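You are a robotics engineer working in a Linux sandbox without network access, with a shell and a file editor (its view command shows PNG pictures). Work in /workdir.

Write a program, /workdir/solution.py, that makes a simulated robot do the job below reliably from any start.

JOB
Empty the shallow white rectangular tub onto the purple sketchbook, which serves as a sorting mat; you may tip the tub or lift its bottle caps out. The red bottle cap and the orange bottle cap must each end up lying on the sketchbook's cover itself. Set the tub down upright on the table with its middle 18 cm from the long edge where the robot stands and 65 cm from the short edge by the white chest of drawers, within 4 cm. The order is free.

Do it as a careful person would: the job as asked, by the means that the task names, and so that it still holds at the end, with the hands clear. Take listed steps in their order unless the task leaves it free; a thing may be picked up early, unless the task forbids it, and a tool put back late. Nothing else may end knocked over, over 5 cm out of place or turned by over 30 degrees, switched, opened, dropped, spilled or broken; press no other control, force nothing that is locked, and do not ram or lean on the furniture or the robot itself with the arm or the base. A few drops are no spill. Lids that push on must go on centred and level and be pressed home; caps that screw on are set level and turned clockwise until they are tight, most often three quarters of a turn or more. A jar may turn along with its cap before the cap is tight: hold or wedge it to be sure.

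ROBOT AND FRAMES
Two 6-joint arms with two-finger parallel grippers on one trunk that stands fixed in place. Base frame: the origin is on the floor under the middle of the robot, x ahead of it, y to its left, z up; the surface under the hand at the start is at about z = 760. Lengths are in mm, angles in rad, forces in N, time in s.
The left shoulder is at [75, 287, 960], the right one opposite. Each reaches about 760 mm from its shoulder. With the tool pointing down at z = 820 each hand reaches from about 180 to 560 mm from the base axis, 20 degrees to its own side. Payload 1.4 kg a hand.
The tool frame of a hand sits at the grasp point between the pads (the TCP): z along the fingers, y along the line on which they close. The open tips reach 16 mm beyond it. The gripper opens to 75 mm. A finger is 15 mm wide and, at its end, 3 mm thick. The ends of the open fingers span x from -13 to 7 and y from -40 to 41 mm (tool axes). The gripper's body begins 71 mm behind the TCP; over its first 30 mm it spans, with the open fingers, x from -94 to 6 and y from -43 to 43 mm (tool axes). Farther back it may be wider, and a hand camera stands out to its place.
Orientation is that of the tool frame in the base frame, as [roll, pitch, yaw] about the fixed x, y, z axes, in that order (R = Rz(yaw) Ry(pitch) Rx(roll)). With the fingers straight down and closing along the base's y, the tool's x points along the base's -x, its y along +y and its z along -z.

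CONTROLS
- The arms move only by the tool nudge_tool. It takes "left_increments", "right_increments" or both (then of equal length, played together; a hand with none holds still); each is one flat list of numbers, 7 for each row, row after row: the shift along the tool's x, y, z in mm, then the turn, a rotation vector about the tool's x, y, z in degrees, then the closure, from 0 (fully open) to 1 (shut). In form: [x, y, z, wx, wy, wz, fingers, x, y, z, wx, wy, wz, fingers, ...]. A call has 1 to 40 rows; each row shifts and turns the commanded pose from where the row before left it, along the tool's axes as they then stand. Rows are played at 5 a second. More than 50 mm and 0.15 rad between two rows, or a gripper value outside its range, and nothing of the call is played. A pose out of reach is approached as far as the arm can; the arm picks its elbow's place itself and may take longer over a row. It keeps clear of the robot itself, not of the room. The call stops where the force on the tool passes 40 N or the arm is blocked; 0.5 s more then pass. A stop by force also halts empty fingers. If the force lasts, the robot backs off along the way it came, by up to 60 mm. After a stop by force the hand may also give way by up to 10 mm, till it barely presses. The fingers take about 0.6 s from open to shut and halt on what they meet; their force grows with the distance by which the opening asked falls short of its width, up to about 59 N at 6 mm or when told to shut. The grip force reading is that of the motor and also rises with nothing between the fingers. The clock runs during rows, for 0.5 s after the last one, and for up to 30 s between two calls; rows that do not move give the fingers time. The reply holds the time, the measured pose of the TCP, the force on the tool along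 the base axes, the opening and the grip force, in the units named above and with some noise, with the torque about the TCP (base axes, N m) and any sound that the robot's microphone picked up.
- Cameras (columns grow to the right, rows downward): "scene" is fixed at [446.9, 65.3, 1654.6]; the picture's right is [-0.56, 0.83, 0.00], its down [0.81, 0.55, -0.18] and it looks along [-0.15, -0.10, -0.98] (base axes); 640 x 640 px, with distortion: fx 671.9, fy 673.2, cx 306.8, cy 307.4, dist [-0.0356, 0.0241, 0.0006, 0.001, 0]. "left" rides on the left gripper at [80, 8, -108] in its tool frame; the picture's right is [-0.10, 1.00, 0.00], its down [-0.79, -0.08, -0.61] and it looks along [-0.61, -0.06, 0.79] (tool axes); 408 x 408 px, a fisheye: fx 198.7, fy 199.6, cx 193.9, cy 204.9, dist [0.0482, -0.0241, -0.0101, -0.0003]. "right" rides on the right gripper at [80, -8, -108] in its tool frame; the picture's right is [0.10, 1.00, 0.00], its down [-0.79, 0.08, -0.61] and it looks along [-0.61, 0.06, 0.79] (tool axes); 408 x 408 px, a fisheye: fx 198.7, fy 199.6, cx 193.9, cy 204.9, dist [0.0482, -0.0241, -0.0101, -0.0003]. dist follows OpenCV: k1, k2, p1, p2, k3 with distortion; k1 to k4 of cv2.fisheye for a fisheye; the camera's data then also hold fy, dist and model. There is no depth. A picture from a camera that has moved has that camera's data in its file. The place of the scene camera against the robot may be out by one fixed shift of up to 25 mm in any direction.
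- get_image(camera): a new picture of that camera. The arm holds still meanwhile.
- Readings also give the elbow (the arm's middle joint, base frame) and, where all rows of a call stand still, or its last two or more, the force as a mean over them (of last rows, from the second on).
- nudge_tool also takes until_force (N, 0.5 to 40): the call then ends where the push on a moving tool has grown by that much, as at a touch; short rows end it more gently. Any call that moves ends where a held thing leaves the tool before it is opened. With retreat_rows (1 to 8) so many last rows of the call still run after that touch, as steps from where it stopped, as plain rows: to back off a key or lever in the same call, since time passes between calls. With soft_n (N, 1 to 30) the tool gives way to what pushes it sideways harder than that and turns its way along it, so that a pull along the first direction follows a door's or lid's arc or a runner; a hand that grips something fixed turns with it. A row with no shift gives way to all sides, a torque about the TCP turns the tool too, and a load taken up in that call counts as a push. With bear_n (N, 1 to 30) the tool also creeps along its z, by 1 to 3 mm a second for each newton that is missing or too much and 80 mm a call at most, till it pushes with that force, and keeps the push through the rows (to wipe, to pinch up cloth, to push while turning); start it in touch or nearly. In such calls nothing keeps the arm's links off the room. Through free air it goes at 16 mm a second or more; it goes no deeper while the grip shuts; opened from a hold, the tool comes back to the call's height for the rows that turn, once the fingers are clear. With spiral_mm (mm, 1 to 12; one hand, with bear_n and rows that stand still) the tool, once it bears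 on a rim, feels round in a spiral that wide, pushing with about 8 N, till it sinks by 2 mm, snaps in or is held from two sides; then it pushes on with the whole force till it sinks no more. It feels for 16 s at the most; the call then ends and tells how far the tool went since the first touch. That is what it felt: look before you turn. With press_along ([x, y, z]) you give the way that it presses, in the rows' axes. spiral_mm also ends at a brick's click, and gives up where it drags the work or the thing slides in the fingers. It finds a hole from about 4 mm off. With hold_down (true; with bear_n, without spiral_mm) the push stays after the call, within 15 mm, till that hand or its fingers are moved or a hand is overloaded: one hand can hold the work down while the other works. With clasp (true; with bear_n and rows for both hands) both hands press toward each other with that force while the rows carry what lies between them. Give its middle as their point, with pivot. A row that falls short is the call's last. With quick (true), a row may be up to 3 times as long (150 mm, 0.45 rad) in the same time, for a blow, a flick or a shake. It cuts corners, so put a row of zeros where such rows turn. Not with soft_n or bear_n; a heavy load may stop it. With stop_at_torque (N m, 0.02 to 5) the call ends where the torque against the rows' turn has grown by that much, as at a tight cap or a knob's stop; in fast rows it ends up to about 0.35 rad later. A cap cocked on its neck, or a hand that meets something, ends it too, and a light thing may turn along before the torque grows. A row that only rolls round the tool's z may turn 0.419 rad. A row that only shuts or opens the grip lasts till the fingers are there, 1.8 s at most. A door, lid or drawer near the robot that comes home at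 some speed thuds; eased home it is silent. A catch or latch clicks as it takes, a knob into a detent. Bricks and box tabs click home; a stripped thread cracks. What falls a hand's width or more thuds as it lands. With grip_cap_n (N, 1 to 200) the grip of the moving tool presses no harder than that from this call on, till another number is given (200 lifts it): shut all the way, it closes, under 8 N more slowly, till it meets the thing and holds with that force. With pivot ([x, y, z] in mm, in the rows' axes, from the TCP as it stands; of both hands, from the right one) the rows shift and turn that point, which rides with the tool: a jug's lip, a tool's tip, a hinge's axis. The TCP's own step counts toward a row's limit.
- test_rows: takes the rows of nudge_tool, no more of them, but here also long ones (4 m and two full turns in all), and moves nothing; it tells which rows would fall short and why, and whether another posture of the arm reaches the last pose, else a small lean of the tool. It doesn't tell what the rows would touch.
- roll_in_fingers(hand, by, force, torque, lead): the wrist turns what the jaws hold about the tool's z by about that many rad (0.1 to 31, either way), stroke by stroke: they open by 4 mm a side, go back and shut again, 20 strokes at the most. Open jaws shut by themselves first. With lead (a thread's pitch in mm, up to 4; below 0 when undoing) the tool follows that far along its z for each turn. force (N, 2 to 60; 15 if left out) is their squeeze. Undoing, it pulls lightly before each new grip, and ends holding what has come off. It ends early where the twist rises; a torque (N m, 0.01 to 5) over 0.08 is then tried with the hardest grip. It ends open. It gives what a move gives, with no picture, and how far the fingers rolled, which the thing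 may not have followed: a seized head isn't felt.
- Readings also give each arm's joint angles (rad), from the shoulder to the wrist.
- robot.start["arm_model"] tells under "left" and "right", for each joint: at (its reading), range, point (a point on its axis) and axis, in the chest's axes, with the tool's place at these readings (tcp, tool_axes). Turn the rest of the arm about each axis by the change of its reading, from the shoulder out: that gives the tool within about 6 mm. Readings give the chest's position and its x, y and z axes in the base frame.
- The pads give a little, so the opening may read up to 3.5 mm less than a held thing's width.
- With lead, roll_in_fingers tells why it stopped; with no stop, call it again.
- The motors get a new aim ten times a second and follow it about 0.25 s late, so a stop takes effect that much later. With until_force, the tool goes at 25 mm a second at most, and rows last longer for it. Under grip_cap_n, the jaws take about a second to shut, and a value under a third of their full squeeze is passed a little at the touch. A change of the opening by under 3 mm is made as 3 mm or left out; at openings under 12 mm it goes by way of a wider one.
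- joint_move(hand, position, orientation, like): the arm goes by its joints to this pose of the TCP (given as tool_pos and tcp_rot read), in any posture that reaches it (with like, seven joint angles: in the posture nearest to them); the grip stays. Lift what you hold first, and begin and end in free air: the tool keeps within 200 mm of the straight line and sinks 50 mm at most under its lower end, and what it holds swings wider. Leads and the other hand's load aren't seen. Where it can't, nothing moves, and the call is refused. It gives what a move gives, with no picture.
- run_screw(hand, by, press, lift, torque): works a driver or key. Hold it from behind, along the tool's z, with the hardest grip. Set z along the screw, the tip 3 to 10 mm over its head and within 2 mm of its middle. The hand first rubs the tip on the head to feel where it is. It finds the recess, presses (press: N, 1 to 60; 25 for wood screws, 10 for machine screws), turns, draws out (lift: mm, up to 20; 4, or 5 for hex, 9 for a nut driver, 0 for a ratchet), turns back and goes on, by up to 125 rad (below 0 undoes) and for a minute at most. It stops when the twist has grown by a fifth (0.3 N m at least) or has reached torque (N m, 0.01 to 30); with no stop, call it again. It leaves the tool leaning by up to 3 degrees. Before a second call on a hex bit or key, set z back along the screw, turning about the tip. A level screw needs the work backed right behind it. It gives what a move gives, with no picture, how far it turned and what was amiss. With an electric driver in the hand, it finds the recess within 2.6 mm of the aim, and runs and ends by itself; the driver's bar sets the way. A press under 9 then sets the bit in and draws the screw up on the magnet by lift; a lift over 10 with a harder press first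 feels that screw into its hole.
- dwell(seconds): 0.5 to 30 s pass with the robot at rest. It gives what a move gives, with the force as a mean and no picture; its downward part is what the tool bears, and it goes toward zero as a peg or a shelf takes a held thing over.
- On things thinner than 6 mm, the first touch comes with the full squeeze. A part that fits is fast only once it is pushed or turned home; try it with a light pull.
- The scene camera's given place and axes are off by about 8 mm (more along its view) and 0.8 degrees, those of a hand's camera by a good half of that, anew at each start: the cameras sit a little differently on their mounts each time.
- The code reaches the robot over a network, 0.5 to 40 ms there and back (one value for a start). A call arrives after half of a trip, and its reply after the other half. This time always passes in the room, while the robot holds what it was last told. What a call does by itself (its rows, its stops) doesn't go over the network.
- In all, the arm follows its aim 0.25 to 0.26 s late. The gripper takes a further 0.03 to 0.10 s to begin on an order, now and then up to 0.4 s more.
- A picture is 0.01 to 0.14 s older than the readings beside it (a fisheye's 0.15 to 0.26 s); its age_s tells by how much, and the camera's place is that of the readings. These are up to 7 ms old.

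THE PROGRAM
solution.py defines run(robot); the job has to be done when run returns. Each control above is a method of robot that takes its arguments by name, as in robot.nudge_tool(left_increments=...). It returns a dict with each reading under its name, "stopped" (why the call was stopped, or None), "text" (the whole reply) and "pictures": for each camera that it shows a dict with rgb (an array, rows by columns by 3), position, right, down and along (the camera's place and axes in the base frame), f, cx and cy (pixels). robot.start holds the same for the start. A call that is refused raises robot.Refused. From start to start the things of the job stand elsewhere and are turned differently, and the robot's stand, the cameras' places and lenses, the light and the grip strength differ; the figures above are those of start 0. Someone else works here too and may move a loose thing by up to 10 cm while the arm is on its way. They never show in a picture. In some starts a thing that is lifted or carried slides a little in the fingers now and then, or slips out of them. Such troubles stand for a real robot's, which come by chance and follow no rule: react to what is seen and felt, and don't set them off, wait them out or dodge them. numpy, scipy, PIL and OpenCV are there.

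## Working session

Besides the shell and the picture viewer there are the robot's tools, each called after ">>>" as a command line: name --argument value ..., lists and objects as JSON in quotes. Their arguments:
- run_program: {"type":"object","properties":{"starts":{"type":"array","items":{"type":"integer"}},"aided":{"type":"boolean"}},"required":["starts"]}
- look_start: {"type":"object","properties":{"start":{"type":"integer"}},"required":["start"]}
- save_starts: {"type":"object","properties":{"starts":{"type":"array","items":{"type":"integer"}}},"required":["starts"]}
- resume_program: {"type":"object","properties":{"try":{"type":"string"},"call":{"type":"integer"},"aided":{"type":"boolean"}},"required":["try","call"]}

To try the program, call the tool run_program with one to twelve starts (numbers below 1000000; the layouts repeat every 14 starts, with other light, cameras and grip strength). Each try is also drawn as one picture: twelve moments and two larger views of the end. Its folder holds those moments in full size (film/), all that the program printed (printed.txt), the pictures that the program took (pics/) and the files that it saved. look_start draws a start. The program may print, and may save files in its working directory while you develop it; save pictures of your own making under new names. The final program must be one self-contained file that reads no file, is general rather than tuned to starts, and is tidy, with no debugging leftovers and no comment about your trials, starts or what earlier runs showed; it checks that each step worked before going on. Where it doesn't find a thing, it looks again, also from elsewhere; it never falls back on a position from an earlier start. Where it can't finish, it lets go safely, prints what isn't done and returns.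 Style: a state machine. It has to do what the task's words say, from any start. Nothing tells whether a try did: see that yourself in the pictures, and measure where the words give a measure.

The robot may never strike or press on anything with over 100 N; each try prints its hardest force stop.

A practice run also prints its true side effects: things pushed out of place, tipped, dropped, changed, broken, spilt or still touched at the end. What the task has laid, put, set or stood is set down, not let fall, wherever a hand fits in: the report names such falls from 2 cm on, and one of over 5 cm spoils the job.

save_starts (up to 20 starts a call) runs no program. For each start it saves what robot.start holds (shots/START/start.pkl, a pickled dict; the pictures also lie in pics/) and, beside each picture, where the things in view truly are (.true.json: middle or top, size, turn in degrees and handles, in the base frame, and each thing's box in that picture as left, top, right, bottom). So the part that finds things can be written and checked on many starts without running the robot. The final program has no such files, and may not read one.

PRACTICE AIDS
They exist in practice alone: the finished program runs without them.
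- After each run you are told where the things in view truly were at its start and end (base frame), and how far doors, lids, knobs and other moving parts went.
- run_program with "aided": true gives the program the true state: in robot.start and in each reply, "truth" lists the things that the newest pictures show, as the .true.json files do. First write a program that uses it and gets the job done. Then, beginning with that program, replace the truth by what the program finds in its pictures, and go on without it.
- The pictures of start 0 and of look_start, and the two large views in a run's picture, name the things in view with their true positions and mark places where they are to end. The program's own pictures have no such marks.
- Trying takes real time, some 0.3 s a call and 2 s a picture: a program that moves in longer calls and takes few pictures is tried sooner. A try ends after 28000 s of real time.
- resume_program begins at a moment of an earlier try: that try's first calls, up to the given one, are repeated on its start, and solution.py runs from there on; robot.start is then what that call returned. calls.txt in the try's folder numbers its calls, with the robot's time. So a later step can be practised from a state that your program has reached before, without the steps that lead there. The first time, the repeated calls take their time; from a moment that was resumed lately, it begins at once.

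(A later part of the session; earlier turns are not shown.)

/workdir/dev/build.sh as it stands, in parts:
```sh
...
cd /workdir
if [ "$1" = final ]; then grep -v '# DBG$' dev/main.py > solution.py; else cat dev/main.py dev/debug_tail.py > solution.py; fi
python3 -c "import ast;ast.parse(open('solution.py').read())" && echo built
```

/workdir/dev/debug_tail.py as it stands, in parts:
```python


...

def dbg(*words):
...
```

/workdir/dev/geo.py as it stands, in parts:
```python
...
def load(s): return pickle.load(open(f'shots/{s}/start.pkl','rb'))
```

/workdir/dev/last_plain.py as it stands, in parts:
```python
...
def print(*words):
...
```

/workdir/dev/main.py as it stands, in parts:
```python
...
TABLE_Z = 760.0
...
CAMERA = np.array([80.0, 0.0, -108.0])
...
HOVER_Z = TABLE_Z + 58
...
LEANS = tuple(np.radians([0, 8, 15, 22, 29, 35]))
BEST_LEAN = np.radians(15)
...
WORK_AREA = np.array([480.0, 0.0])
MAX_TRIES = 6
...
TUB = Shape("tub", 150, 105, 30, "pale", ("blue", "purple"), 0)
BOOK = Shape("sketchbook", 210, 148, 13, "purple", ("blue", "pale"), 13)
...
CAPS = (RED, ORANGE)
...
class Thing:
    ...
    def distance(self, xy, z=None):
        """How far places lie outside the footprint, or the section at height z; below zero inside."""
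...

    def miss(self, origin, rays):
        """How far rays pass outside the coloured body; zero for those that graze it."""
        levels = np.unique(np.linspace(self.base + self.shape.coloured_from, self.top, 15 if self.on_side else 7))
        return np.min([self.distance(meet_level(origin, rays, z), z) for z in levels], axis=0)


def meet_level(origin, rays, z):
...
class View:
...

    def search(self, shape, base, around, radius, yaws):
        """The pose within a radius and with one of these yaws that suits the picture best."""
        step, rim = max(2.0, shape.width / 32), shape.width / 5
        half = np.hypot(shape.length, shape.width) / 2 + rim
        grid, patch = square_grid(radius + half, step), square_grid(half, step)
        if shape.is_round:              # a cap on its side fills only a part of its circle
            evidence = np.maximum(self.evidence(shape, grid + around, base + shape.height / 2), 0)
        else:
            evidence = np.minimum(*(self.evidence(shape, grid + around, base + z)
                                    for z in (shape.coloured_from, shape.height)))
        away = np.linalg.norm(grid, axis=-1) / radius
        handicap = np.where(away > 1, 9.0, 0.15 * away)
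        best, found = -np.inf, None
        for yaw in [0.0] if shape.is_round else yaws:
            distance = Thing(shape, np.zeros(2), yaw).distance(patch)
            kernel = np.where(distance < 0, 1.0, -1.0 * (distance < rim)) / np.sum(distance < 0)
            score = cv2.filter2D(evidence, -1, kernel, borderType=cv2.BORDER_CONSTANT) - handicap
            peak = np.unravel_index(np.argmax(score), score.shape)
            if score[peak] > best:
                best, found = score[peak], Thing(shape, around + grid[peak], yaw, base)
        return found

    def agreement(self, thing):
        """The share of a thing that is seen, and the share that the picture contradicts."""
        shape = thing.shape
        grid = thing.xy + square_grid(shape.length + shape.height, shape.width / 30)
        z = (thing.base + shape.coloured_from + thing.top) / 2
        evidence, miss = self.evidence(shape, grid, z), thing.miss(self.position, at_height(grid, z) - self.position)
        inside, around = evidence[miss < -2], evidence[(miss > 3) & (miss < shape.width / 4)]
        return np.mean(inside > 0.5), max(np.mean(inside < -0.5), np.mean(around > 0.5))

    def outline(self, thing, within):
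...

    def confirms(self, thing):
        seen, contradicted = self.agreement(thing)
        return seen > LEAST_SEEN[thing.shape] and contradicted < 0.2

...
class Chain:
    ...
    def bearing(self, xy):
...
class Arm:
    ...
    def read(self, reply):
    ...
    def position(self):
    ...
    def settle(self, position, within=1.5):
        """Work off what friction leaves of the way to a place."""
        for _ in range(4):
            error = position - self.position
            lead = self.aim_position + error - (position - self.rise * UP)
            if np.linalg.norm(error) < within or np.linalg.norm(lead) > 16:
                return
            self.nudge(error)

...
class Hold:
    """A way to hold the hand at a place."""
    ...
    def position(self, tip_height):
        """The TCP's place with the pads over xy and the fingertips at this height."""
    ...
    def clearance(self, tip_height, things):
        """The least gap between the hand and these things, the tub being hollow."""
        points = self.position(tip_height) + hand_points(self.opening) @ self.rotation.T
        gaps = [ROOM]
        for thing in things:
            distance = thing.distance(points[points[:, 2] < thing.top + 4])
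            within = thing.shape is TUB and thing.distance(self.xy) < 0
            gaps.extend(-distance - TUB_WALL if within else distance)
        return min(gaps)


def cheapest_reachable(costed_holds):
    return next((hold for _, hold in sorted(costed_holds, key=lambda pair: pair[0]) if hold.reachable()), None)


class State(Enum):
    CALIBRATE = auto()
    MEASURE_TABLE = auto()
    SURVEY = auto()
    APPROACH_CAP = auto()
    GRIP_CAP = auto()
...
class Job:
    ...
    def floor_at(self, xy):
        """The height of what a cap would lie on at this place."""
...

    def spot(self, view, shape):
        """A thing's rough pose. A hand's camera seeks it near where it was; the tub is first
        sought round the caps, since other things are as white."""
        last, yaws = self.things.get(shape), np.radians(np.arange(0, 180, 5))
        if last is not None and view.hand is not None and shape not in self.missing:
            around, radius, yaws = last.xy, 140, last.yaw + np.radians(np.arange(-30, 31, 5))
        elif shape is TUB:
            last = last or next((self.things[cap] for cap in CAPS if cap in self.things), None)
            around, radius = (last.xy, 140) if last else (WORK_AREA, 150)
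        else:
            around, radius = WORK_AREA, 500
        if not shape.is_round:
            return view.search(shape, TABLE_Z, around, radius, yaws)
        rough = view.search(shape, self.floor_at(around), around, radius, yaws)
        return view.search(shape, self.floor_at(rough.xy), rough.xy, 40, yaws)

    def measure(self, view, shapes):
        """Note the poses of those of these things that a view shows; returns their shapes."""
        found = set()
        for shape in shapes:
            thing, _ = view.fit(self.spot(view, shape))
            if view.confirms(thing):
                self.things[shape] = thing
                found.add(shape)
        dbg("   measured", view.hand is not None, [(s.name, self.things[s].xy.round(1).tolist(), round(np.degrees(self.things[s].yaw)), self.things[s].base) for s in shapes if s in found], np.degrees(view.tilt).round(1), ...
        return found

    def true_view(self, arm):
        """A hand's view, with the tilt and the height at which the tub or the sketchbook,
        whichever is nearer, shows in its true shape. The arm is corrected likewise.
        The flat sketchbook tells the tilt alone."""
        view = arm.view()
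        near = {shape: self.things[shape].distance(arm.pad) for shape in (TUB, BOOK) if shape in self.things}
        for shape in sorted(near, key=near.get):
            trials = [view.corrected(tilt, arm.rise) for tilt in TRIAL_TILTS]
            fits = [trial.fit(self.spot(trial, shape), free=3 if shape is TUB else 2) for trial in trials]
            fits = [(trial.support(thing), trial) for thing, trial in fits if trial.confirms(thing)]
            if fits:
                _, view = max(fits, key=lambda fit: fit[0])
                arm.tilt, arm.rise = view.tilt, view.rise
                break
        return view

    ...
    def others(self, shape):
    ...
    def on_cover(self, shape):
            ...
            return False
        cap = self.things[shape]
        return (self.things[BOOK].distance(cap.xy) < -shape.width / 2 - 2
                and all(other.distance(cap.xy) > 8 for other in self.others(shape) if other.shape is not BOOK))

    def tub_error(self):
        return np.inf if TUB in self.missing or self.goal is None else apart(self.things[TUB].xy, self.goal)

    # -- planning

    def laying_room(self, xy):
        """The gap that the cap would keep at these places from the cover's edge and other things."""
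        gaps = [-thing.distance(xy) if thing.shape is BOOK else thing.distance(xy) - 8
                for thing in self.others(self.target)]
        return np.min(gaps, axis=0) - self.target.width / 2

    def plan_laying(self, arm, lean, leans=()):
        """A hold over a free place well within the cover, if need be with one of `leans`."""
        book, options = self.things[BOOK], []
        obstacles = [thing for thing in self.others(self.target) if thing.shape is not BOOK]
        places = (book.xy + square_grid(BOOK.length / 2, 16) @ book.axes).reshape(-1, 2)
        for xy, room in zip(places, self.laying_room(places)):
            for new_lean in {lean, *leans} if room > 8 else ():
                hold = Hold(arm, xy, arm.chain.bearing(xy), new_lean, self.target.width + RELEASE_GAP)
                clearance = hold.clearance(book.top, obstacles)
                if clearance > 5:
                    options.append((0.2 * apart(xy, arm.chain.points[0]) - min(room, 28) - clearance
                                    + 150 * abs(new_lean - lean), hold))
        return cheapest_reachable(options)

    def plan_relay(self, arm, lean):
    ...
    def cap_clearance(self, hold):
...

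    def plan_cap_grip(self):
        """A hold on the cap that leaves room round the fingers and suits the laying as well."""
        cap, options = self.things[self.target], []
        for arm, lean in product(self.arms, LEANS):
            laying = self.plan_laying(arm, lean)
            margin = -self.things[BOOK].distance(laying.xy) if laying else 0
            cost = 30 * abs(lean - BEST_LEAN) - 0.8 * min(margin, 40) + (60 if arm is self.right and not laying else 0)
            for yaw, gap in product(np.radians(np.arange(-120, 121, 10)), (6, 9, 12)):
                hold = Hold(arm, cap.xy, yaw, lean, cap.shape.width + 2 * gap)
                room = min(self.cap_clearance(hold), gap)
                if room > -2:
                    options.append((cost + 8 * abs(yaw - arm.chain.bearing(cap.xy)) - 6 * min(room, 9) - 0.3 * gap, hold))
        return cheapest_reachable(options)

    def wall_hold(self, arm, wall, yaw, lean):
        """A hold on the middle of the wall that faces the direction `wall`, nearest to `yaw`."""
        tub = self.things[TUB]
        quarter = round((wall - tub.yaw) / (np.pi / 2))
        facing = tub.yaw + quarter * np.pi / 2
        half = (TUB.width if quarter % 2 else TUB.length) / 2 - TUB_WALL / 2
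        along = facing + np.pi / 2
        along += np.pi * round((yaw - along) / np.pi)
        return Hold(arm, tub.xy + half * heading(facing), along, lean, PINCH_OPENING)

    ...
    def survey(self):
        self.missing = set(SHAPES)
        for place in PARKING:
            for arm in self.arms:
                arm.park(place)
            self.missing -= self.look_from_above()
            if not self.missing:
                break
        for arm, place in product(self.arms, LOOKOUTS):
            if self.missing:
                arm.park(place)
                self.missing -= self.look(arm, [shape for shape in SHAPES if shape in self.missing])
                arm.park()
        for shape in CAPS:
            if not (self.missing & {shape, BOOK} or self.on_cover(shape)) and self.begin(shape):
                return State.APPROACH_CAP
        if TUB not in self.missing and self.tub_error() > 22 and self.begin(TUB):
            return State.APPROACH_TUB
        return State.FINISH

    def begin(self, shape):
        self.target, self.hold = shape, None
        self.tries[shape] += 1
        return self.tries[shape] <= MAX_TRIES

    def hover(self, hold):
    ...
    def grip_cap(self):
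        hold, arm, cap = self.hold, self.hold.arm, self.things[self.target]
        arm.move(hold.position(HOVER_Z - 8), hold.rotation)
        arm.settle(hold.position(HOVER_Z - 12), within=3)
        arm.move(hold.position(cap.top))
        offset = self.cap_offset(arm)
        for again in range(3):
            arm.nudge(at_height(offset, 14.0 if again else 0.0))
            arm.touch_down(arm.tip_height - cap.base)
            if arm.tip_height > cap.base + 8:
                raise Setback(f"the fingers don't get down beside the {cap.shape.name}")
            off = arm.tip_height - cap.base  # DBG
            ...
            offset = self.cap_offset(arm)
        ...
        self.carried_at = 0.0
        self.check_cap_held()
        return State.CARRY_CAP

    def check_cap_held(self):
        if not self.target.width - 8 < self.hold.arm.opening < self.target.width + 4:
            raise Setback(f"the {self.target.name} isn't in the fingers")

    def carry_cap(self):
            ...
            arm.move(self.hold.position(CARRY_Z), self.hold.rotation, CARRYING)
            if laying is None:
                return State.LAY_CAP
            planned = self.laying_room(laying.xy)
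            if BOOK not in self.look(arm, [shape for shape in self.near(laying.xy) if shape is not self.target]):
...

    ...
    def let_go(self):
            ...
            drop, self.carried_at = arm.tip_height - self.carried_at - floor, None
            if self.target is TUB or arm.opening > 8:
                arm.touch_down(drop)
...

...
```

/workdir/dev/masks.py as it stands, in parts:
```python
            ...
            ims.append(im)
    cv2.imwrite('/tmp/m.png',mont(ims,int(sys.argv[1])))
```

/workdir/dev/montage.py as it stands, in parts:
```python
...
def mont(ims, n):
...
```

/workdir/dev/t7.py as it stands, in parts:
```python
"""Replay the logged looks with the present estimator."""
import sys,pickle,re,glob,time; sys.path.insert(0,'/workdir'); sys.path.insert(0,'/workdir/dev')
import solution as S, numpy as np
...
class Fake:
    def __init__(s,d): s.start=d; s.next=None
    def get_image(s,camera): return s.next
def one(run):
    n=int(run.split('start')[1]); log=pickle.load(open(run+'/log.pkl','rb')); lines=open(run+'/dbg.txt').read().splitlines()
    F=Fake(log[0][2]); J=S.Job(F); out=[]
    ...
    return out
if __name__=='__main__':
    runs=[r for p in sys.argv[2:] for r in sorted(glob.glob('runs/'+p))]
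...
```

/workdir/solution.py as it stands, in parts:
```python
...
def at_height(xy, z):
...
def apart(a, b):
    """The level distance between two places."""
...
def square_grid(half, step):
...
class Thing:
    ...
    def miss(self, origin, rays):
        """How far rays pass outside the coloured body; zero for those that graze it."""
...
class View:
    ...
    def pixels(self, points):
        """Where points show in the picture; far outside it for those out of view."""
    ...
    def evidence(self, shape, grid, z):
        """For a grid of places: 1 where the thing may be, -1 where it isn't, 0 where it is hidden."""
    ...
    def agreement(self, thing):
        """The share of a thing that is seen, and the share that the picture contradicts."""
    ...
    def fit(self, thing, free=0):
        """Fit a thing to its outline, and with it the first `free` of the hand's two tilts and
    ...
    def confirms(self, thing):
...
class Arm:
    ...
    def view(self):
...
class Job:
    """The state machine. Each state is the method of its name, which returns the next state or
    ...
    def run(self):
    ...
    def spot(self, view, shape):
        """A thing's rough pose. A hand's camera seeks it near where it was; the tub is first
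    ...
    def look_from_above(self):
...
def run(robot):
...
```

```bash
cd /workdir; cat > dev/t10b.py <<'EOF'
import pickle,numpy as np
np.set_printoptions(precision=2,suppress=True,linewidth=200)
R=pickle.load(open('/tmp/t10.pkl','rb'))
N=[r for r in R if not r['run'].startswith('010')]
for name in('tub','sketchbook','red cap','orange cap'):
  for scene in(True,False):
    q=[r for r in N if r['name']==name and (r['cam']=='scene')==scene]
    if not q: continue
    a=np.array([[*r['old'],*r['new']] for r in q])
    print(name,'scene' if scene else 'hand',len(q),'\n  old seen',np.percentile(a[:,0],[0,5,50]),'contr',np.percentile(a[:,1],[50,95,100]),'\n  new seen',np.percentile(a[:,2],[0,5,50]),'contr',np.percentile(a[:,3],[50,95,100]))
    if 'cap' in name:
        d=np.array([np.subtract(*r['new'])-np.subtract(*r['side']) for r in q]); print('  flat-side',np.percentile(d,[0,5,50]),' sup ratio',np.percentile([r['sup']/max(1,r['ssup']) for r in q],[0,5,50]))
print()
for r in N:
    if 'cap' in r['name'] and (np.subtract(*r['new'])-np.subtract(*r['side'])<0.1 or r['new'][0]<.7 or r['new'][1]>.15): print(r['run'],r['call'],r['cam'],r['name'],r['xy'].round(),round(r['d']),np.array(r['old']),np.array(r['new']),r['sup'],np.array(r['side']),r['ssup'])
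EOF
python3 dev/t10b.py | cut -c1-170 | head -90
```

```text
tub scene 83 
  old seen [0.   0.62 0.8 ] contr [0.   0.29 1.  ] 
  new seen [0.   0.67 0.86] contr [0.   0.29 1.  ]
tub hand 71 
  old seen [0.51 0.54 0.7 ] contr [0.   0.03 0.04] 
  new seen [0.68 0.7  0.81] contr [0.   0.04 0.06]
sketchbook scene 83 
  old seen [0.36 0.91 0.94] contr [0.02 0.02 0.14] 
  new seen [0.36 0.91 0.94] contr [0.02 0.02 0.14]
sketchbook hand 39 
  old seen [0.59 0.63 0.75] contr [0.02 0.05 0.12] 
  new seen [0.59 0.63 0.75] contr [0.02 0.05 0.12]
red cap scene 101 
  old seen [0. 1. 1.] contr [0.  0.  0.8] 
  new seen [0.07 1.   1.  ] contr [0.  0.  0.5]
  flat-side [-0.42  0.09  0.19]  sup ratio [0.58 1.16 1.37]
red cap hand 36 
  old seen [0.92 0.98 1.  ] contr [0. 0. 0.] 
  new seen [0.94 0.98 1.  ] contr [0. 0. 0.]
  flat-side [-0.06 -0.02 -0.  ]  sup ratio [0.55 0.6  0.75]
orange cap scene 101 
  old seen [0.97 0.99 1.  ] contr [0. 0. 0.] 
  new seen [0.98 1.   1.  ] contr [0. 0. 0.]
  flat-side [-0.    0.01  0.06]  sup ratio [0.79 0.85 1.09]
orange cap hand 53 
  old seen [0.25 0.54 0.97] contr [0.   0.05 0.12] 
  new seen [0.3  0.65 0.99] contr [0.   0.02 0.06]
  flat-side [-0.2  -0.11 -0.  ]  sup ratio [0.33 0.41 0.59]

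008_start10 23 scene orange cap [335.  36.] 337 [0.99 0.  ] [1. 0.] 48 [1.   0.02] 49
008_start10 23 scene orange cap [336.  36.] 338 [0.99 0.  ] [1. 0.] 48 [1.   0.03] 50
008_start10 26 left red cap [323. 111.] 14 [1. 0.] [1. 0.] 73 [1. 0.] 92
008_start10 26 left orange cap [331.  51.] 47 [0.97 0.  ] [0.99 0.  ] 59 [0.99 0.  ] 105
008_start10 28 left red cap [323. 113.] 3 [1. 0.] [1. 0.] 72 [1. 0.] 80
008_start10 28 left orange cap [330.  55.] 56 [0.45 0.06] [0.6  0.03] 37 [0.69 0.  ] 76
008_start10 51 scene orange cap [331.  46.] 334 [0.99 0.  ] [0.99 0.  ] 51 [1.   0.03] 52
008_start10 53 left orange cap [328.  47.] 3 [0.99 0.  ] [1. 0.] 72 [1. 0.] 93
008_start11 23 scene orange cap [378.  32.] 380 [1. 0.] [1. 0.] 55 [1.   0.02] 54
008_start11 23 scene orange cap [379.  31.] 380 [1. 0.] [1. 0.] 55 [1.   0.02] 55
008_start11 26 left red cap [368. 110.] 16 [1. 0.] [1. 0.] 79 [1. 0.] 86
008_start11 26 left orange cap [379.  51.] 45 [0.95 0.  ] [0.97 0.  ] 57 [0.99 0.  ] 103
008_start11 28 left red cap [368. 111.] 3 [1. 0.] [1. 0.] 73 [1. 0.] 91
008_start11 28 left orange cap [380.  51.] 57 [0.98 0.  ] [0.99 0.  ] 65 [1. 0.] 102
008_start11 54 scene orange cap [381.  45.] 384 [1. 0.] [1. 0.] 58 [1.   0.04] 56
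008_start11 57 left orange cap [378.  45.] 3 [0.99 0.  ] [1. 0.] 78 [0.99 0.  ] 112
008_start11 93 scene orange cap [542.  96.] 551 [1. 0.] [1. 0.] 62 [1.   0.07] 60
008_start11 123 scene orange cap [537.  96.] 546 [1. 0.] [1. 0.] 62 [1.   0.07] 57
008_start12 25 scene orange cap [379.   3.] 379 [1. 0.] [1. 0.] 65 [1.   0.07] 58
008_start12 25 scene orange cap [379.   2.] 379 [1. 0.] [1. 0.] 65 [1.   0.07] 56
008_start12 28 left red cap [368.  68.] 3 [1. 0.] [1. 0.] 70 [1. 0.] 106
008_start12 28 left orange cap [378.   9.] 57 [0.91 0.01] [0.95 0.  ] 49 [0.96 0.  ] 90
008_start12 58 scene orange cap [383.  12.] 383 [1. 0.] [1. 0.] 65 [1.   0.06] 55
008_start12 61 left orange cap [382.  13.] 8 [1. 0.] [1. 0.] 73 [1. 0.] 130
008_start12 68 scene orange cap [382.  11.] 382 [1. 0.] [1. 0.] 65 [1.   0.07] 56
008_start12 70 left orange cap [382.  13.] 30 [0.91 0.01] [0.96 0.  ] 67 [0.97 0.  ] 114
008_start12 72 scene orange cap [381.   9.] 381 [1. 0.] [1. 0.] 65 [1.   0.06] 58
008_start12 75 left orange cap [380.  13.] 22 [0.99 0.  ] [1. 0.] 77 [0.99 0.  ] 111
008_start12 81 scene orange cap [381.  10.] 381 [1. 0.] [1. 0.] 65 [1.   0.07] 57
008_start12 84 left orange cap [382.  14.] 23 [0.87 0.02] [0.94 0.01] 66 [0.96 0.01] 116
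008_start12 86 scene orange cap [381.   9.] 381 [1. 0.] [1. 0.] 65 [1.   0.06] 57
008_start12 88 left orange cap [381.  15.] 16 [0.9  0.01] [0.96 0.  ] 61 [0.93 0.03] 100
008_start12 91 scene orange cap [380.  10.] 381 [1. 0.] [1. 0.] 64 [1.   0.08] 55
008_start12 93 left orange cap [381.  14.] 20 [0.96 0.  ] [0.98 0.  ] 70 [0.97 0.01] 111
008_start12 95 scene orange cap [381.  10.] 381 [1. 0.] [1. 0.] 65 [1.   0.08] 55
008_start12 98 right orange cap [385.  17.] 54 [0.96 0.01] [0.97 0.  ] 89 [1. 0.] 85
008_start12 122 scene orange cap [ 406. -241.] 472 [1. 0.] [1. 0.] 68 [1.   0.06] 66
008_start13 25 scene orange cap [358.  41.] 360 [1. 0.] [1. 0.] 57 [1.   0.05] 55
008_start13 25 scene orange cap [358.  41.] 361 [1. 0.] [1. 0.] 57 [1.   0.05] 55
008_start13 28 left red cap [362. 103.] 15 [0.98 0.  ] [0.99 0.  ] 69 [1. 0.] 92
008_start13 28 left orange cap [374.  41.] 68 [0.99 0.  ] [0.99 0.  ] 45 [1. 0.] 81
008_start13 30 left red cap [364. 105.] 2 [0.98 0.  ] [0.98 0.  ] 71 [1. 0.] 92
008_start13 30 left orange cap [376.  45.] 59 [0.74 0.06] [0.8  0.03] 34 [0.96 0.  ] 79
008_start13 57 scene orange cap [369.  37.] 371 [1. 0.] [1. 0.] 56 [1.   0.06] 58
008_start13 59 left orange cap [370.  36.] 6 [1. 0.] [1. 0.] 71 [1. 0.] 130
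008_start13 113 scene orange cap [561.  91.] 569 [1. 0.] [1. 0.] 69 [1.  0.1] 57
008_start14 23 scene red cap [368.  69.] 374 [1. 0.] [1. 0.] 58 [1.   0.07] 45
008_start14 23 scene orange cap [378.   8.] 378 [1. 0.] [1. 0.] 61 [1. 0.] 72
008_start14 23 scene red cap [368.  69.] 375 [1. 0.] [1. 0.] 58 [1.   0.07] 45
008_start14 23 scene orange cap [379.   9.] 379 [0.99 0.  ] [1. 0.] 61 [1. 0.] 72
008_start14 26 left red cap [370.  65.] 8 [0.99 0.  ] [0.99 0.  ] 64 [1. 0.] 108
008_start14 26 left orange cap [381.   5.] 68 [0.8  0.01] [0.89 0.  ] 32 [0.96 0.  ] 97
008_start14 56 scene orange cap [387.   7.] 387 [0.99 0.  ] [0.99 0.  ] 60 [1.   0.01] 69
008_start14 58 left orange cap [385.   8.] 5 [0.99 0.  ] [1. 0.] 66 [0.99 0.  ] 107
008_start14 84 scene orange cap [553.  44.] 554 [1. 0.] [1. 0.] 68 [1.   0.04] 65
008_start14 113 scene orange cap [544.  50.] 546 [1. 0.] [1. 0.] 68 [1.   0.04] 63
008_start15 25 scene orange cap [323.  19.] 324 [1. 0.] [1. 0.] 57 [1.   0.04] 56
008_start15 25 scene orange cap [324.  19.] 324 [1. 0.] [1. 0.] 57 [1.   0.04] 58
008_start15 28 left red cap [315.  56.] 28 [0.99 0.  ] [0.99 0.  ] 61 [1. 0.] 101
008_start15 28 left orange cap [321.  -4.] 88 [0.25 0.03] [0.3  0.01] 19 [0.47 0.09] 33
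008_start15 30 left red cap [315.  56.] 5 [0.99 0.  ] [1. 0.] 70 [1. 0.] 80
```

```bash
cd /workdir; cat > dev/t11.py <<'EOF'
"""Scene pictures: overlap of flat and on-side hypotheses."""
import sys,pickle,re,glob,time; sys.path.insert(0,'/workdir'); sys.path.insert(0,'/workdir/dev')
import solution as S, numpy as np, cv2
from multiprocessing import Pool
from t7 import Fake
np.set_printoptions(precision=2,suppress=True,linewidth=200)
def iou(v,t):
    sh=t.shape; grid=t.xy+S.square_grid(sh.length+sh.height,sh.width/30); z=(t.base+t.top)/2
    e=v.evidence(sh,grid,z); m=t.miss(v.position,S.at_height(grid,z)-v.position)
    return np.sum((m<0)&(e>0))/np.sum((m<0)|(e>0))
def one(run):
    log=pickle.load(open(run+'/log.pkl','rb')); F=Fake(log[0][2]); J=S.Job(F); out=[]; cur=[0]; seen=[]
    def measure(view,shapes):
        found=set()
        for shape in shapes:
            rough=J.spot(view,shape); t=view.fit(rough)[0]
            if shape.is_round and not any(s is shape and S.apart(p,t.xy)<3 for s,p in seen):
                seen.append((shape,t.xy))
                ss=[view.fit(S.replace(rough,yaw=y,on_side=True))[0] for y in np.arange(4)*np.pi/4]
                b=max(ss,key=lambda x:iou(view,x))
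                c,r=view.pixels(S.at_height(t.xy,t.top)).astype(int)
                out.append(dict(run=run[5:],call=cur[0],name=shape.name,xy=t.xy,flat=iou(view,t),side=iou(view,b),fa=view.agreement(t),sa=view.agreement(b),yaw=np.degrees(b.yaw),crop=view.rgb[max(r-24,0):r+24,max(c-24,0):c+24]))
            if view.confirms(t): J.things[shape]=t; found.add(shape)
        return found
    J.measure=measure
    for i,(name,kw,rep) in enumerate(log[1:],1):
        if name=='get_image' and kw['camera']=='scene':
            F.next=rep; cur[0]=i; J.missing={S.TUB,S.BOOK,*S.CAPS}-J.look_from_above()
    return out
if __name__=='__main__':
    runs=[r for p in sys.argv[1:] for r in sorted(glob.glob('runs/'+p))]
    with Pool(2) as p: res=sum(p.map(one,runs,1),[])
    N=[r for r in res if not r['run'].startswith('010')]
    for n in('red cap','orange cap'):
        a=np.array([[r['flat'],r['side'],r['flat']-r['side']] for r in N if r['name']==n]); print(n,len(a),'\n',np.percentile(a,[0,5,50,95],axis=0))
    ims=[]
    for r in res:
        if r['run'].startswith('010') or r['flat']-r['side']<0.05:
            print(len(ims),r['run'],r['call'],r['name'],r['xy'].round(),np.array([r['flat'],r['side']]),np.array(r['fa']),np.array(r['sa']),round(r['yaw']))
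            im=cv2.resize(r['crop'][:,:,::-1].copy(),(120,120),interpolation=cv2.INTER_CUBIC); cv2.putText(im,str(len(ims)),(2,12),0,.45,(0,255,255),1); ims.append(im)
    from montage import mont
    cv2.imwrite('/tmp/m.png',mont(ims,10))
EOF
time OMP_NUM_THREADS=1 python3 dev/t11.py '007_*' '008_*' '009_*' '010_*'
```

```text
red cap 47 
 [[ 0.1   0.2  -0.1 ]
 [ 0.89  0.53  0.2 ]
 [ 0.94  0.63  0.31]
 [ 0.96  0.72  0.4 ]]
orange cap 66 
 [[0.89 0.65 0.1 ]
 [0.91 0.67 0.13]
 [0.95 0.75 0.2 ]
 [0.97 0.81 0.27]]
0 008_start9 42 red cap [ 852. -183.] [0.1 0.2] [0.07 0.5 ] [0.17 0.28] 26
1 010_start0 24 red cap [388.  59.] [0.94 0.53] [1. 0.] [1.   0.27] 30
2 010_start0 24 orange cap [399.  -2.] [0.96 0.7 ] [1. 0.] [1.   0.09] 26
3 010_start0 52 red cap [398.  77.] [0.94 0.54] [1. 0.] [1.   0.25] 139
4 010_start0 52 orange cap [401.   2.] [0.96 0.7 ] [1. 0.] [1.   0.08] 43
5 010_start0 94 red cap [481.  81.] [0.41 0.9 ] [0.44 0.44] [1. 0.] 118
6 010_start0 94 orange cap [405.   5.] [0.96 0.69] [1. 0.] [1.   0.09] 43
7 010_start0 192 orange cap [489.   9.] [0.9  0.66] [1. 0.] [1.   0.14] 110
8 010_start10 25 red cap [325.  96.] [0.91 0.65] [1. 0.] [1.   0.13] -14
9 010_start10 25 orange cap [335.  36.] [0.91 0.76] [1. 0.] [0.99 0.04] 132
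10 010_start10 48 red cap [413. 127.] [0.91 0.64] [0.98 0.  ] [1.   0.13] 138
11 010_start10 48 orange cap [334.  33.] [0.93 0.75] [1. 0.] [0.99 0.04] 13
12 010_start10 94 orange cap [364.  56.] [0.91 0.76] [0.98 0.  ] [1.   0.03] 8
13 010_start10 123 orange cap [440.  69.] [0.79 0.72] [0.89 0.02] [0.97 0.02] 142
14 010_start10 166 orange cap [505. 157.] [0.9  0.73] [0.97 0.  ] [1.   0.04] -29
15 010_start5 19 red cap [428. 114.] [0.93 0.54] [1. 0.] [1.   0.24] 112
16 010_start5 19 orange cap [439.  52.] [0.96 0.68] [1. 0.] [1.   0.11] 39
17 010_start5 46 red cap [508. 142.] [0.94 0.56] [1. 0.] [1.   0.24] 49
18 010_start5 46 orange cap [436.  60.] [0.96 0.67] [1. 0.] [1.  0.1] 11
19 010_start5 91 red cap [512. 142.] [0.92 0.59] [0.99 0.  ] [1.  0.2] 43
20 010_start5 91 orange cap [438.  95.] [0.91 0.67] [1. 0.] [0.99 0.08] 104
21 010_start5 119 red cap [526. 138.] [0.14 0.16] [0.1  0.22] [0.2 0.2] 98
22 010_start5 119 orange cap [525. 137.] [0.71 0.86] [0.8 0. ] [1. 0.] 7
23 010_start8 19 red cap [418.  59.] [0.96 0.72] [1. 0.] [1.   0.09] 13
24 010_start8 19 orange cap [427.  -2.] [0.96 0.79] [1. 0.] [1.   0.03] 6
25 010_start8 45 red cap [494.  73.] [0.7  0.86] [0.75 0.17] [1. 0.] 174
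26 010_start8 45 orange cap [428.  -9.] [0.95 0.79] [1. 0.] [1.   0.03] 167
27 010_start8 92 red cap [496.  76.] [0.61 0.9 ] [0.67 0.25] [1. 0.] -6
28 010_start8 92 orange cap [490. -16.] [0.81 0.81] [0.9  0.03] [1. 0.] 3
real	1m28.976s
user	2m43.574s
sys	0m4.894s
```

View /tmp/m.png

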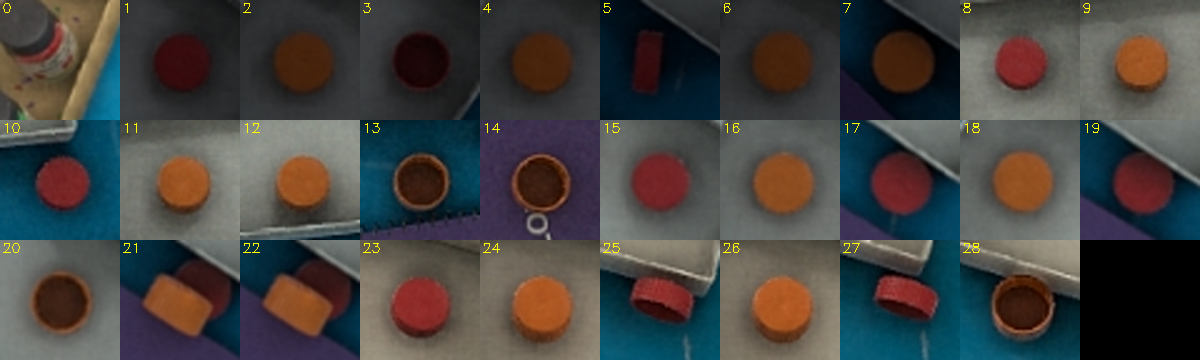

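```bash
cd /workdir; python3 - <<'EOF'
s=open('dev/main.py').read()
def sub(a,b):
    global s
    assert s.count(a)==1,(s.count(a),a)
    s=s.replace(a,b)
sub('''    def agreement(self, thing):
        """The share of a thing that is seen, and the share that the picture contradicts."""
        shape = thing.shape
        grid = thing.xy + square_grid(shape.length + shape.height, shape.width / 30)
        z = (thing.base + shape.coloured_from + thing.top) / 2
        evidence, miss = self.evidence(shape, grid, z), thing.miss(self.position, at_height(grid, z) - self.position)
        inside, around = evidence[miss < -2], evidence[(miss > 3) & (miss < shape.width / 4)]
        return np.mean(inside > 0.5), max(np.mean(inside < -0.5), np.mean(around > 0.5))
''','''    def silhouette(self, thing):
        """For places in and round a thing: the evidence, and how far outside it they show."""
        shape = thing.shape
        grid = thing.xy + square_grid(shape.length + shape.height, shape.width / 30)
        z = (thing.base + shape.coloured_from + thing.top) / 2
        return self.evidence(shape, grid, z), thing.miss(self.position, at_height(grid, z) - self.position)

    def agreement(self, thing):
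        """The share of a thing that is seen, and the share that the picture contradicts."""
        evidence, miss = self.silhouette(thing)
        inside, around = evidence[miss < -2], evidence[(miss > 3) & (miss < thing.shape.width / 4)]
        return np.mean(inside > 0.5), max(np.mean(inside < -0.5), np.mean(around > 0.5))

    def overlap(self, thing):
        """How well a thing's silhouette and its colour cover each other, from 0 to 1."""
        evidence, miss = self.silhouette(thing)
        return np.sum((miss < 0) & (evidence > 0)) / np.sum((miss < 0) | (evidence > 0))
''')
sub('''    def confirms(self, thing):
''','''    def attitude(self, cap):
        """The cap as it lies: flat, or on its side if that suits the picture clearly better."""
        flat, _ = self.fit(cap)
        sideways = max((self.fit(replace(cap, yaw=yaw, on_side=True))[0] for yaw in np.arange(4) * np.pi / 4),
                       key=self.overlap)
        return sideways if self.overlap(sideways) > self.overlap(flat) + 0.06 else flat

    def confirms(self, thing):
''')
a=s.index('    def spot(self, view, shape):'); b=s.index('        dbg("   measured"')
s=s[:a]+'''    def spots(self, view, shape):
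        """Rough poses of a thing, the likelier first. A hand's camera seeks it much as it was;
        the tub is first sought round the caps, since other things are as white."""
        last, yaws = self.things.get(shape), np.radians(np.arange(0, 180, 5))
        tracked = last is not None and view.hand is not None and shape not in self.missing
        if shape is TUB:
            last = last or next((self.things[cap] for cap in CAPS if cap in self.things), None)
        areas = [(last.xy, 140)] if last else []
        if tracked:
            yaws = last.yaw + np.radians(np.arange(-30, 31, 5))
        else:
            areas.append((WORK_AREA, 150 if shape is TUB else 500))
        for around, radius in areas:
            if shape.is_round:
                cap = view.search(shape, self.floor_at(around), around, radius)
                cap = view.search(shape, self.floor_at(cap.xy), cap.xy, 40)
                yield replace(last, xy=cap.xy, base=cap.base) if tracked else view.attitude(cap)
            else:
                yield view.search(shape, TABLE_Z, around, radius, yaws)

    def measure(self, view, shapes):
        """Note the poses of those of these things that a view shows; returns their shapes."""
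        found = set()
        for shape in shapes:
            for rough in self.spots(view, shape):
                thing, _ = view.fit(rough)
                if view.confirms(thing):
                    self.things[shape] = thing
                    found.add(shape)
                    break
'''+s[b:]
sub('self.things[s].base) for s in shapes','self.things[s].base, "SIDE" * self.things[s].on_side) for s in shapes')
sub('trial.fit(self.spot(trial, shape), free=3 if shape is TUB else 2) for trial in trials]','trial.fit(next(self.spots(trial, shape)), 3 if shape is TUB else 2) for trial in trials]')
sub('def search(self, shape, base, around, radius, yaws):','def search(self, shape, base, around, radius, yaws=(0.0,)):')
sub('for yaw in [0.0] if shape.is_round else yaws:','for yaw in yaws:')
sub('''        return min(gaps)


def cheapest''','''        return min(gaps)

    def hidden(self, cap, things):
        """How much of a cap's width these things hide from the hovering hand's camera."""
        camera = self.position(HOVER_Z) + self.rotation @ CAMERA
        middle = at_height(cap.xy, cap.base + cap.shape.height / 2)
        gaps = [thing.distance(meet_level(camera, middle - camera, thing.top)) * np.sign(thing.distance(cap.xy))
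                for thing in things if thing.top > middle[2]]
        return np.clip(cap.shape.width / 2 - min(gaps, default=np.inf), 0, cap.shape.width)


def cheapest''')
a=s.index('    def plan_cap_grip(self):'); b=s.index('    def wall_hold(')
s=s[:a]+'''    def plan_cap_grip(self):
        """A hold on the cap that shows it to the camera, leaves room round the fingers and suits
        the laying as well. Each new try prefers another side."""
        cap, options = self.things[self.target], []
        aside = (-0.9, 0.0, 0.9)[self.tries[self.target] % 3]
        for arm, lean in product(self.arms, LEANS):
            laying = self.plan_laying(arm, lean)
            margin = -self.things[BOOK].distance(laying.xy) if laying else 0
            cost = 30 * abs(lean - BEST_LEAN) - 0.8 * min(margin, 40) + (60 if arm is self.right and not laying else 0)
            for (yaw, span), gap in product(cap.spans(), (6, 9, 12)):
                hold = Hold(arm, cap.xy, yaw, lean, span + 2 * gap)
                room = min(self.cap_clearance(hold), gap)
                if room > -2:
                    options.append((cost + 8 * abs(yaw - arm.chain.bearing(cap.xy) - aside) - 6 * min(room, 9)
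                                    - 0.3 * gap + 0.5 * span + 2 * hold.hidden(cap, self.others(self.target)), hold))
        return cheapest_reachable(options)

'''+s[b:]
sub('''    def miss(self, origin, rays):
''','''    def spans(self):
        """The yaws with which a hand can take a cap, each with the width between the fingers."""
        if not self.on_side:
            return [(yaw, self.shape.width) for yaw in np.radians(np.arange(-120, 121, 10))]
        yaws = (self.yaw + np.arange(4) * np.pi / 2 + np.pi) % (2 * np.pi) - np.pi
        return [(yaw, span) for yaw, span in zip(yaws, (self.shape.width, self.shape.height) * 2) if abs(yaw) < 2.4]

    def miss(self, origin, rays):
''')
sub('''        for shape in CAPS:
            if not (self.missing & {shape, BOOK} or self.on_cover(shape)) and self.begin(shape):
                return State.APPROACH_CAP
        if TUB not in self.missing and self.tub_error() > 22 and self.begin(TUB):
            return State.APPROACH_TUB
        return State.FINISH

    def begin(self, shape):
        self.target, self.hold = shape, None
        self.tries[shape] += 1
        return self.tries[shape] <= MAX_TRIES
''','''        self.target, self.hold = self.choose_target(), None
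        if self.target is None:
            return State.FINISH
        self.tries[self.target] += 1
        return State.APPROACH_TUB if self.target is TUB else State.APPROACH_CAP
''')
sub('''    # -- planning

''','''    # -- planning

    def choose_target(self):
        """The caps go first; but the tub makes way for one that lies beside it or can't be had."""
        waits = {}
        for shape in CAPS:
            if not (self.missing & {shape, BOOK} or self.on_cover(shape)):
                beside = TUB in self.things and 0 < self.things[TUB].distance(self.things[shape].xy) < 45
                waits[shape] = 3 if beside else 0
        if TUB not in self.missing and self.tub_error() > 22:
            waits[TUB] = 2.5
        return min((shape for shape in waits if self.tries[shape] < MAX_TRIES),
                   key=lambda shape: waits[shape] + self.tries[shape], default=None)

''')
sub('''        if not self.target.width - 8 < self.hold.arm.opening < self.target.width + 4:
''','''        spans = [span for _, span in self.things[self.target].spans()]
        if not min(spans) - 8 < self.hold.arm.opening < max(spans) + 4:
''')
sub('''            if laying is None:
                return State.LAY_CAP
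''','''            self.check_cap_held()
            if laying is None:
                return State.LAY_CAP
''')
sub('''        for _ in range(4):
            self.check_cap_held()
            laying =''','''        self.check_cap_held()
        for _ in range(4):
            laying =''')
sub('arm.opening > 8:','arm.opening > 4:')
open('dev/main.py','w').write(s)
EOF
cat dev/main.py dev/debug_tail.py dev/mischief.py > solution.py; python3 -c "import solution"; grep -n "open " runs/009_start6/dbg.txt | awk '{for(i=1;i<=NF;i++) if($i=="open") print $(i+1)}' | uniq | tr '\n' ' '
```

```text
74.9 47.9 29.3 46.4 30.4 47.1 74.9 33.4 0.8 33.8 
```

>>> run_program --starts '[0,5,8,10]' --aided true

```text
start 0: the program ran to its end; ended at 481 s after 333 calls; force stops 0; side effects: none; picture: runs/011_start0/film.png
truly, at the start (base frame, mm): bottle cap middle [370.0, 60.0, 768.0], turned -90.0 degrees; sketchbook middle [581.0, 72.0, 766.0], turned 171.0 degrees; bottle cap middle [380.0, 0.0, 770.0], turned -90.0 degrees; cap tub middle [380.0, 30.0, 775.0], turned -90.0 degrees; craft table top [630.0, -300.0, 760.0], turned -90.0 degrees; bottle cap middle [570.0, -100.0, 766.0], turned -90.0 degrees; violet paint jar middle [605.0, -317.0, 779.0], turned -98.0 degrees; grass painting middle [611.0, -301.0, 760.0], its own corners [[537.0, -197.0, 760.0], [540.0, -408.0, 760.0], [688.0, -405.0, 760.0], [687.0, -195.0, 760.0]], 100% lying open; paint jar lid middle [640.0, -85.0, 765.0], turned -70.0 degrees; wide flat paintbrush middle [563.0, -421.0, 794.0], turned 66.0 degrees; mixing cup middle [583.0, -387.0, 775.0], turned -90.0 degrees; paint jar lid middle [715.0, -115.0, 794.0], turned -80.0 degrees; white paint jar middle [715.0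, -115.0, 779.0], turned -80.0 degrees
truly, at the end (base frame, mm): bottle cap middle [552.0, 121.0, 779.0], turned 155.0 degrees; sketchbook middle [581.0, 72.0, 766.0], turned 172.0 degrees; bottle cap middle [536.0, 12.0, 781.0], turned -171.0 degrees; cap tub middle [407.0, -207.0, 775.0], turned -90.0 degrees; craft table top [630.0, -300.0, 760.0], turned -90.0 degrees; postcard-size canvas board middle [565.0, 325.0, 762.0], turned -95.0 degrees; wide flat paintbrush middle [563.0, -421.0, 794.0], turned 66.0 degrees; mixing cup middle [583.0, -387.0, 775.0], turned -90.0 degrees; violet paint jar middle [605.0, -317.0, 779.0], turned -98.0 degrees
truly, parts that move: pen drawer slides from 0 (shut) to 320 (open) mm: 0 at the start, 0 to 0 on the way, 0 at the end; desk fan speed dial turns from 0 (shut) to 120 (open) degrees: 0 at the start, 0 to 0 on the way, 0 at the end; desk fan vanes turns from 0 (shut) to 180 (open) degrees: 0 at the start, 0 to 0 on the way, 0 at the end
the tub's place is at [ 407. -201.]
CARRY_CAP: the red cap isn't in the fingers
CARRY_CAP: the orange cap isn't in the fingers
CARRY_CAP: the red cap isn't in the fingers
CARRY_TUB: the tub has slid in the fingers
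APPROACH_CAP: the hand doesn't get over the orange cap
APPROACH_CAP: the red cap isn't under the hand
GRIP_CAP: the orange cap isn't between the fingers
GRIP_CAP: the fingers don't get down beside the orange cap
done: both caps lie on the sketchbook, the tub stands 8 mm from its place

start 5: the program ran to its end; ended at 415 s after 280 calls; force stops 0; side effects: none; picture: runs/011_start5/film.png
truly, at the start (base frame, mm): bottle cap middle [420.0, 110.0, 768.0], turned -90.0 degrees; sketchbook middle [603.0, 106.0, 766.0], turned -177.0 degrees; bottle cap middle [430.0, 50.0, 770.0], turned -90.0 degrees; cap tub middle [430.0, 80.0, 775.0], turned -90.0 degrees; craft table top [680.0, -250.0, 760.0], turned -90.0 degrees; bottle cap middle [620.0, -50.0, 766.0], turned -90.0 degrees; postcard-size canvas board middle [615.0, 375.0, 762.0], turned -95.0 degrees; violet paint jar middle [655.0, -267.0, 779.0], turned -98.0 degrees; paint jar lid middle [690.0, -35.0, 765.0], turned -70.0 degrees; grass painting middle [661.0, -250.0, 760.0], its own corners [[587.0, -147.0, 760.0], [590.0, -358.0, 760.0], [738.0, -354.0, 760.0], [737.0, -145.0, 760.0]], 100% lying open; wide flat paintbrush middle [613.0, -371.0, 794.0], turned 66.0 degrees; pen cap middle [725.0, 343.0, 766.0], turned 5.0 degrees; mixing cup middle [633.0, -337.0, 775.0], turned -90.0 degrees
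truly, at the end (base frame, mm): bottle cap middle [510.0, 134.0, 766.0], turned -81.0 degrees; sketchbook middle [604.0, 106.0, 766.0], turned -177.0 degrees; bottle cap middle [434.0, -80.0, 770.0], turned -1.0 degrees; cap tub middle [453.0, -137.0, 775.0], turned -90.0 degrees; craft table top [680.0, -250.0, 760.0], turned -90.0 degrees; wide flat paintbrush middle [613.0, -371.0, 794.0], turned 66.0 degrees; postcard-size canvas board middle [615.0, 375.0, 762.0], turned -95.0 degrees; mixing cup middle [633.0, -337.0, 775.0], turned -90.0 degrees; pen drawer middle [504.0, 130.0, 656.0], slid to 0.0 (shut 0.0, open 320.0); violet paint jar middle [655.0, -267.0, 779.0], turned -98.0 degrees
truly, parts that move: desk fan speed dial turns from 0 (shut) to 120 (open) degrees: 0 at the start, 0 to 0 on the way, 0 at the end; desk fan vanes turns from 0 (shut) to 180 (open) degrees: 0 at the start, 0 to 0 on the way, 0 at the end; pen drawer slides from 0 (shut) to 320 (open) mm: 0 at the start, 0 to 0 on the way, 0 at the end
the tub's place is at [ 458. -145.]
CARRY_CAP: the red cap isn't in the fingers
CARRY_CAP: the orange cap isn't in the fingers
CARRY_CAP: the orange cap isn't in the fingers
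APPROACH_CAP: the orange cap isn't under the hand
GRIP_CAP: the red cap isn't between the fingers
GRIP_CAP: the red cap isn't between the fingers
GRIP_CAP: the red cap isn't between the fingers
GRIP_CAP: the orange cap isn't between the fingers
GRIP_CAP: the red cap isn't between the fingers
GRIP_CAP: the orange cap isn't between the fingers
GRIP_CAP: the red cap isn't between the fingers
GRIP_CAP: the orange cap isn't between the fingers
NOT DONE: the red cap isn't seen lying on the sketchbook; the orange cap isn't seen lying on the sketchbook

start 8: the program ran to its end; ended at 381 s after 196 calls; force stops 0; side effects: none; picture: runs/011_start8/film.png
truly, at the start (base frame, mm): bottle cap middle [420.0, 60.0, 768.0], turned -90.0 degrees; sketchbook middle [616.0, 54.0, 766.0], turned 94.0 degrees; bottle cap middle [430.0, 0.0, 770.0], turned -90.0 degrees; cap tub middle [430.0, 30.0, 775.0], turned -90.0 degrees; craft table top [680.0, -300.0, 760.0], turned -90.0 degrees; bottle cap middle [620.0, -100.0, 766.0], turned -90.0 degrees; violet paint jar middle [655.0, -317.0, 779.0], turned -98.0 degrees; paint jar lid middle [690.0, -85.0, 765.0], turned -70.0 degrees; grass painting middle [661.0, -301.0, 760.0], its own corners [[587.0, -197.0, 760.0], [590.0, -408.0, 760.0], [738.0, -405.0, 760.0], [737.0, -195.0, 760.0]], 100% lying open; wide flat paintbrush middle [613.0, -421.0, 794.0], turned 66.0 degrees; mixing cup middle [633.0, -387.0, 775.0], turned -90.0 degrees; paint jar lid middle [765.0, -115.0, 794.0], turned -80.0 degrees; postcard-size canvas board middle [615.0, 325.0, 762.0], turned -95.0 degrees; white paint jar middle [765.0, -115.0, 779.0], turned -80.0 degrees
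truly, at the end (base frame, mm): bottle cap middle [495.0, 69.0, 775.0], turned -91.0 degrees; sketchbook middle [616.0, 54.0, 766.0], turned 94.0 degrees; bottle cap middle [496.0, 31.0, 774.0], turned -107.0 degrees; cap tub middle [461.0, -195.0, 775.0], turned -92.0 degrees; craft table top [680.0, -300.0, 760.0], turned -90.0 degrees; wide flat paintbrush middle [613.0, -421.0, 794.0], turned 66.0 degrees; postcard-size canvas board middle [615.0, 325.0, 762.0], turned -95.0 degrees; mixing cup middle [633.0, -387.0, 775.0], turned -90.0 degrees; violet paint jar middle [655.0, -317.0, 779.0], turned -98.0 degrees; grass painting middle [661.0, -301.0, 760.0], its own corners [[587.0, -197.0, 760.0], [590.0, -408.0, 760.0], [738.0, -405.0, 760.0], [737.0, -195.0, 760.0]], 100% lying open
truly, parts that move: desk fan speed dial turns from 0 (shut) to 120 (open) degrees: 0 at the start, 0 to 0 on the way, 0 at the end
the tub's place is at [ 458. -198.]
CARRY_CAP: the red cap isn't in the fingers
CARRY_CAP: the orange cap isn't in the fingers
CARRY_TUB: the tub has slid in the fingers
APPROACH_CAP: no hand can take the red cap where it is
APPROACH_CAP: no hand can take the orange cap where it is
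APPROACH_CAP: no hand can take the red cap where it is
APPROACH_CAP: no hand can take the orange cap where it is
APPROACH_CAP: no hand can take the red cap where it is
APPROACH_CAP: no hand can take the orange cap where it is
APPROACH_CAP: no hand can take the red cap where it is
APPROACH_CAP: no hand can take the orange cap where it is
APPROACH_CAP: no hand can take the red cap where it is
APPROACH_CAP: no hand can take the orange cap where it is
NOT DONE: the red cap isn't seen lying on the sketchbook; the orange cap isn't seen lying on the sketchbook

start 10: the program ran to its end; ended at 286 s after 218 calls; force stops 0; side effects: none; picture: runs/011_start10/film.png
truly, at the start (base frame, mm): bottle cap middle [320.0, 110.0, 768.0], turned -90.0 degrees; sketchbook middle [526.0, 121.0, 766.0], turned 3.0 degrees; bottle cap middle [330.0, 50.0, 770.0], turned -90.0 degrees; cap tub middle [330.0, 80.0, 775.0], turned -90.0 degrees; craft table top [580.0, -250.0, 760.0], turned -90.0 degrees; bottle cap middle [520.0, -50.0, 766.0], turned -90.0 degrees; postcard-size canvas board middle [515.0, 375.0, 762.0], turned -95.0 degrees; paint jar lid middle [590.0, -35.0, 765.0], turned -70.0 degrees; pen cap middle [625.0, 343.0, 766.0], turned 5.0 degrees; sketch pen middle [620.0, 396.0, 765.0], turned 5.0 degrees; violet paint jar middle [555.0, -267.0, 779.0], turned -98.0 degrees; grass painting middle [561.0, -251.0, 760.0], its own corners [[487.0, -147.0, 760.0], [490.0, -358.0, 760.0], [638.0, -355.0, 760.0], [637.0, -145.0, 760.0]], 100% lying open; paint jar lid middle [665.0, -65.0, 794.0], turned -80.0 degrees; white paint jar middle [665.0, -65.0, 779.0], turned -80.0 degrees; mixing cup middle [533.0, -337.0, 775.0], turned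 -90.0 degrees; wide flat paintbrush middle [513.0, -371.0, 794.0], turned 66.0 degrees
truly, at the end (base frame, mm): bottle cap middle [496.0, 167.0, 779.0], turned -154.0 degrees; sketchbook middle [526.0, 121.0, 766.0], turned 3.0 degrees; bottle cap middle [497.0, 111.0, 781.0], turned -27.0 degrees; cap tub middle [358.0, -156.0, 775.0], turned -91.0 degrees; craft table top [580.0, -250.0, 760.0], turned -90.0 degrees; wide flat paintbrush middle [513.0, -371.0, 794.0], turned 66.0 degrees; postcard-size canvas board middle [515.0, 375.0, 762.0], turned -95.0 degrees; mixing cup middle [533.0, -337.0, 775.0], turned -90.0 degrees; violet paint jar middle [555.0, -267.0, 779.0], turned -98.0 degrees; grass painting middle [561.0, -251.0, 760.0], its own corners [[487.0, -147.0, 760.0], [490.0, -358.0, 760.0], [638.0, -355.0, 760.0], [637.0, -145.0, 760.0]], 100% lying open; pen cap middle [625.0, 343.0, 766.0], turned 5.0 degrees; spare mixing cup middle [560.0, -555.0, 775.0], turned -50.0 degrees; sketch pen middle [620.0, 396.0, 765.0], turned 5.0 degrees; bottle cap middle [520.0, -50.0, 766.0], turned -90.0 degrees
truly, parts that move: desk fan speed dial turns from 0 (shut) to 120 (open) degrees: 0 at the start, 0 to 0 on the way, 0 at the end
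the tub's place is at [ 356. -148.]
CARRY_CAP: the red cap isn't in the fingers
CARRY_CAP: the orange cap isn't in the fingers
CARRY_CAP: the orange cap isn't in the fingers
CARRY_TUB: the tub has slid in the fingers
done: both caps lie on the sketchbook, the tub stands 3 mm from its place
```

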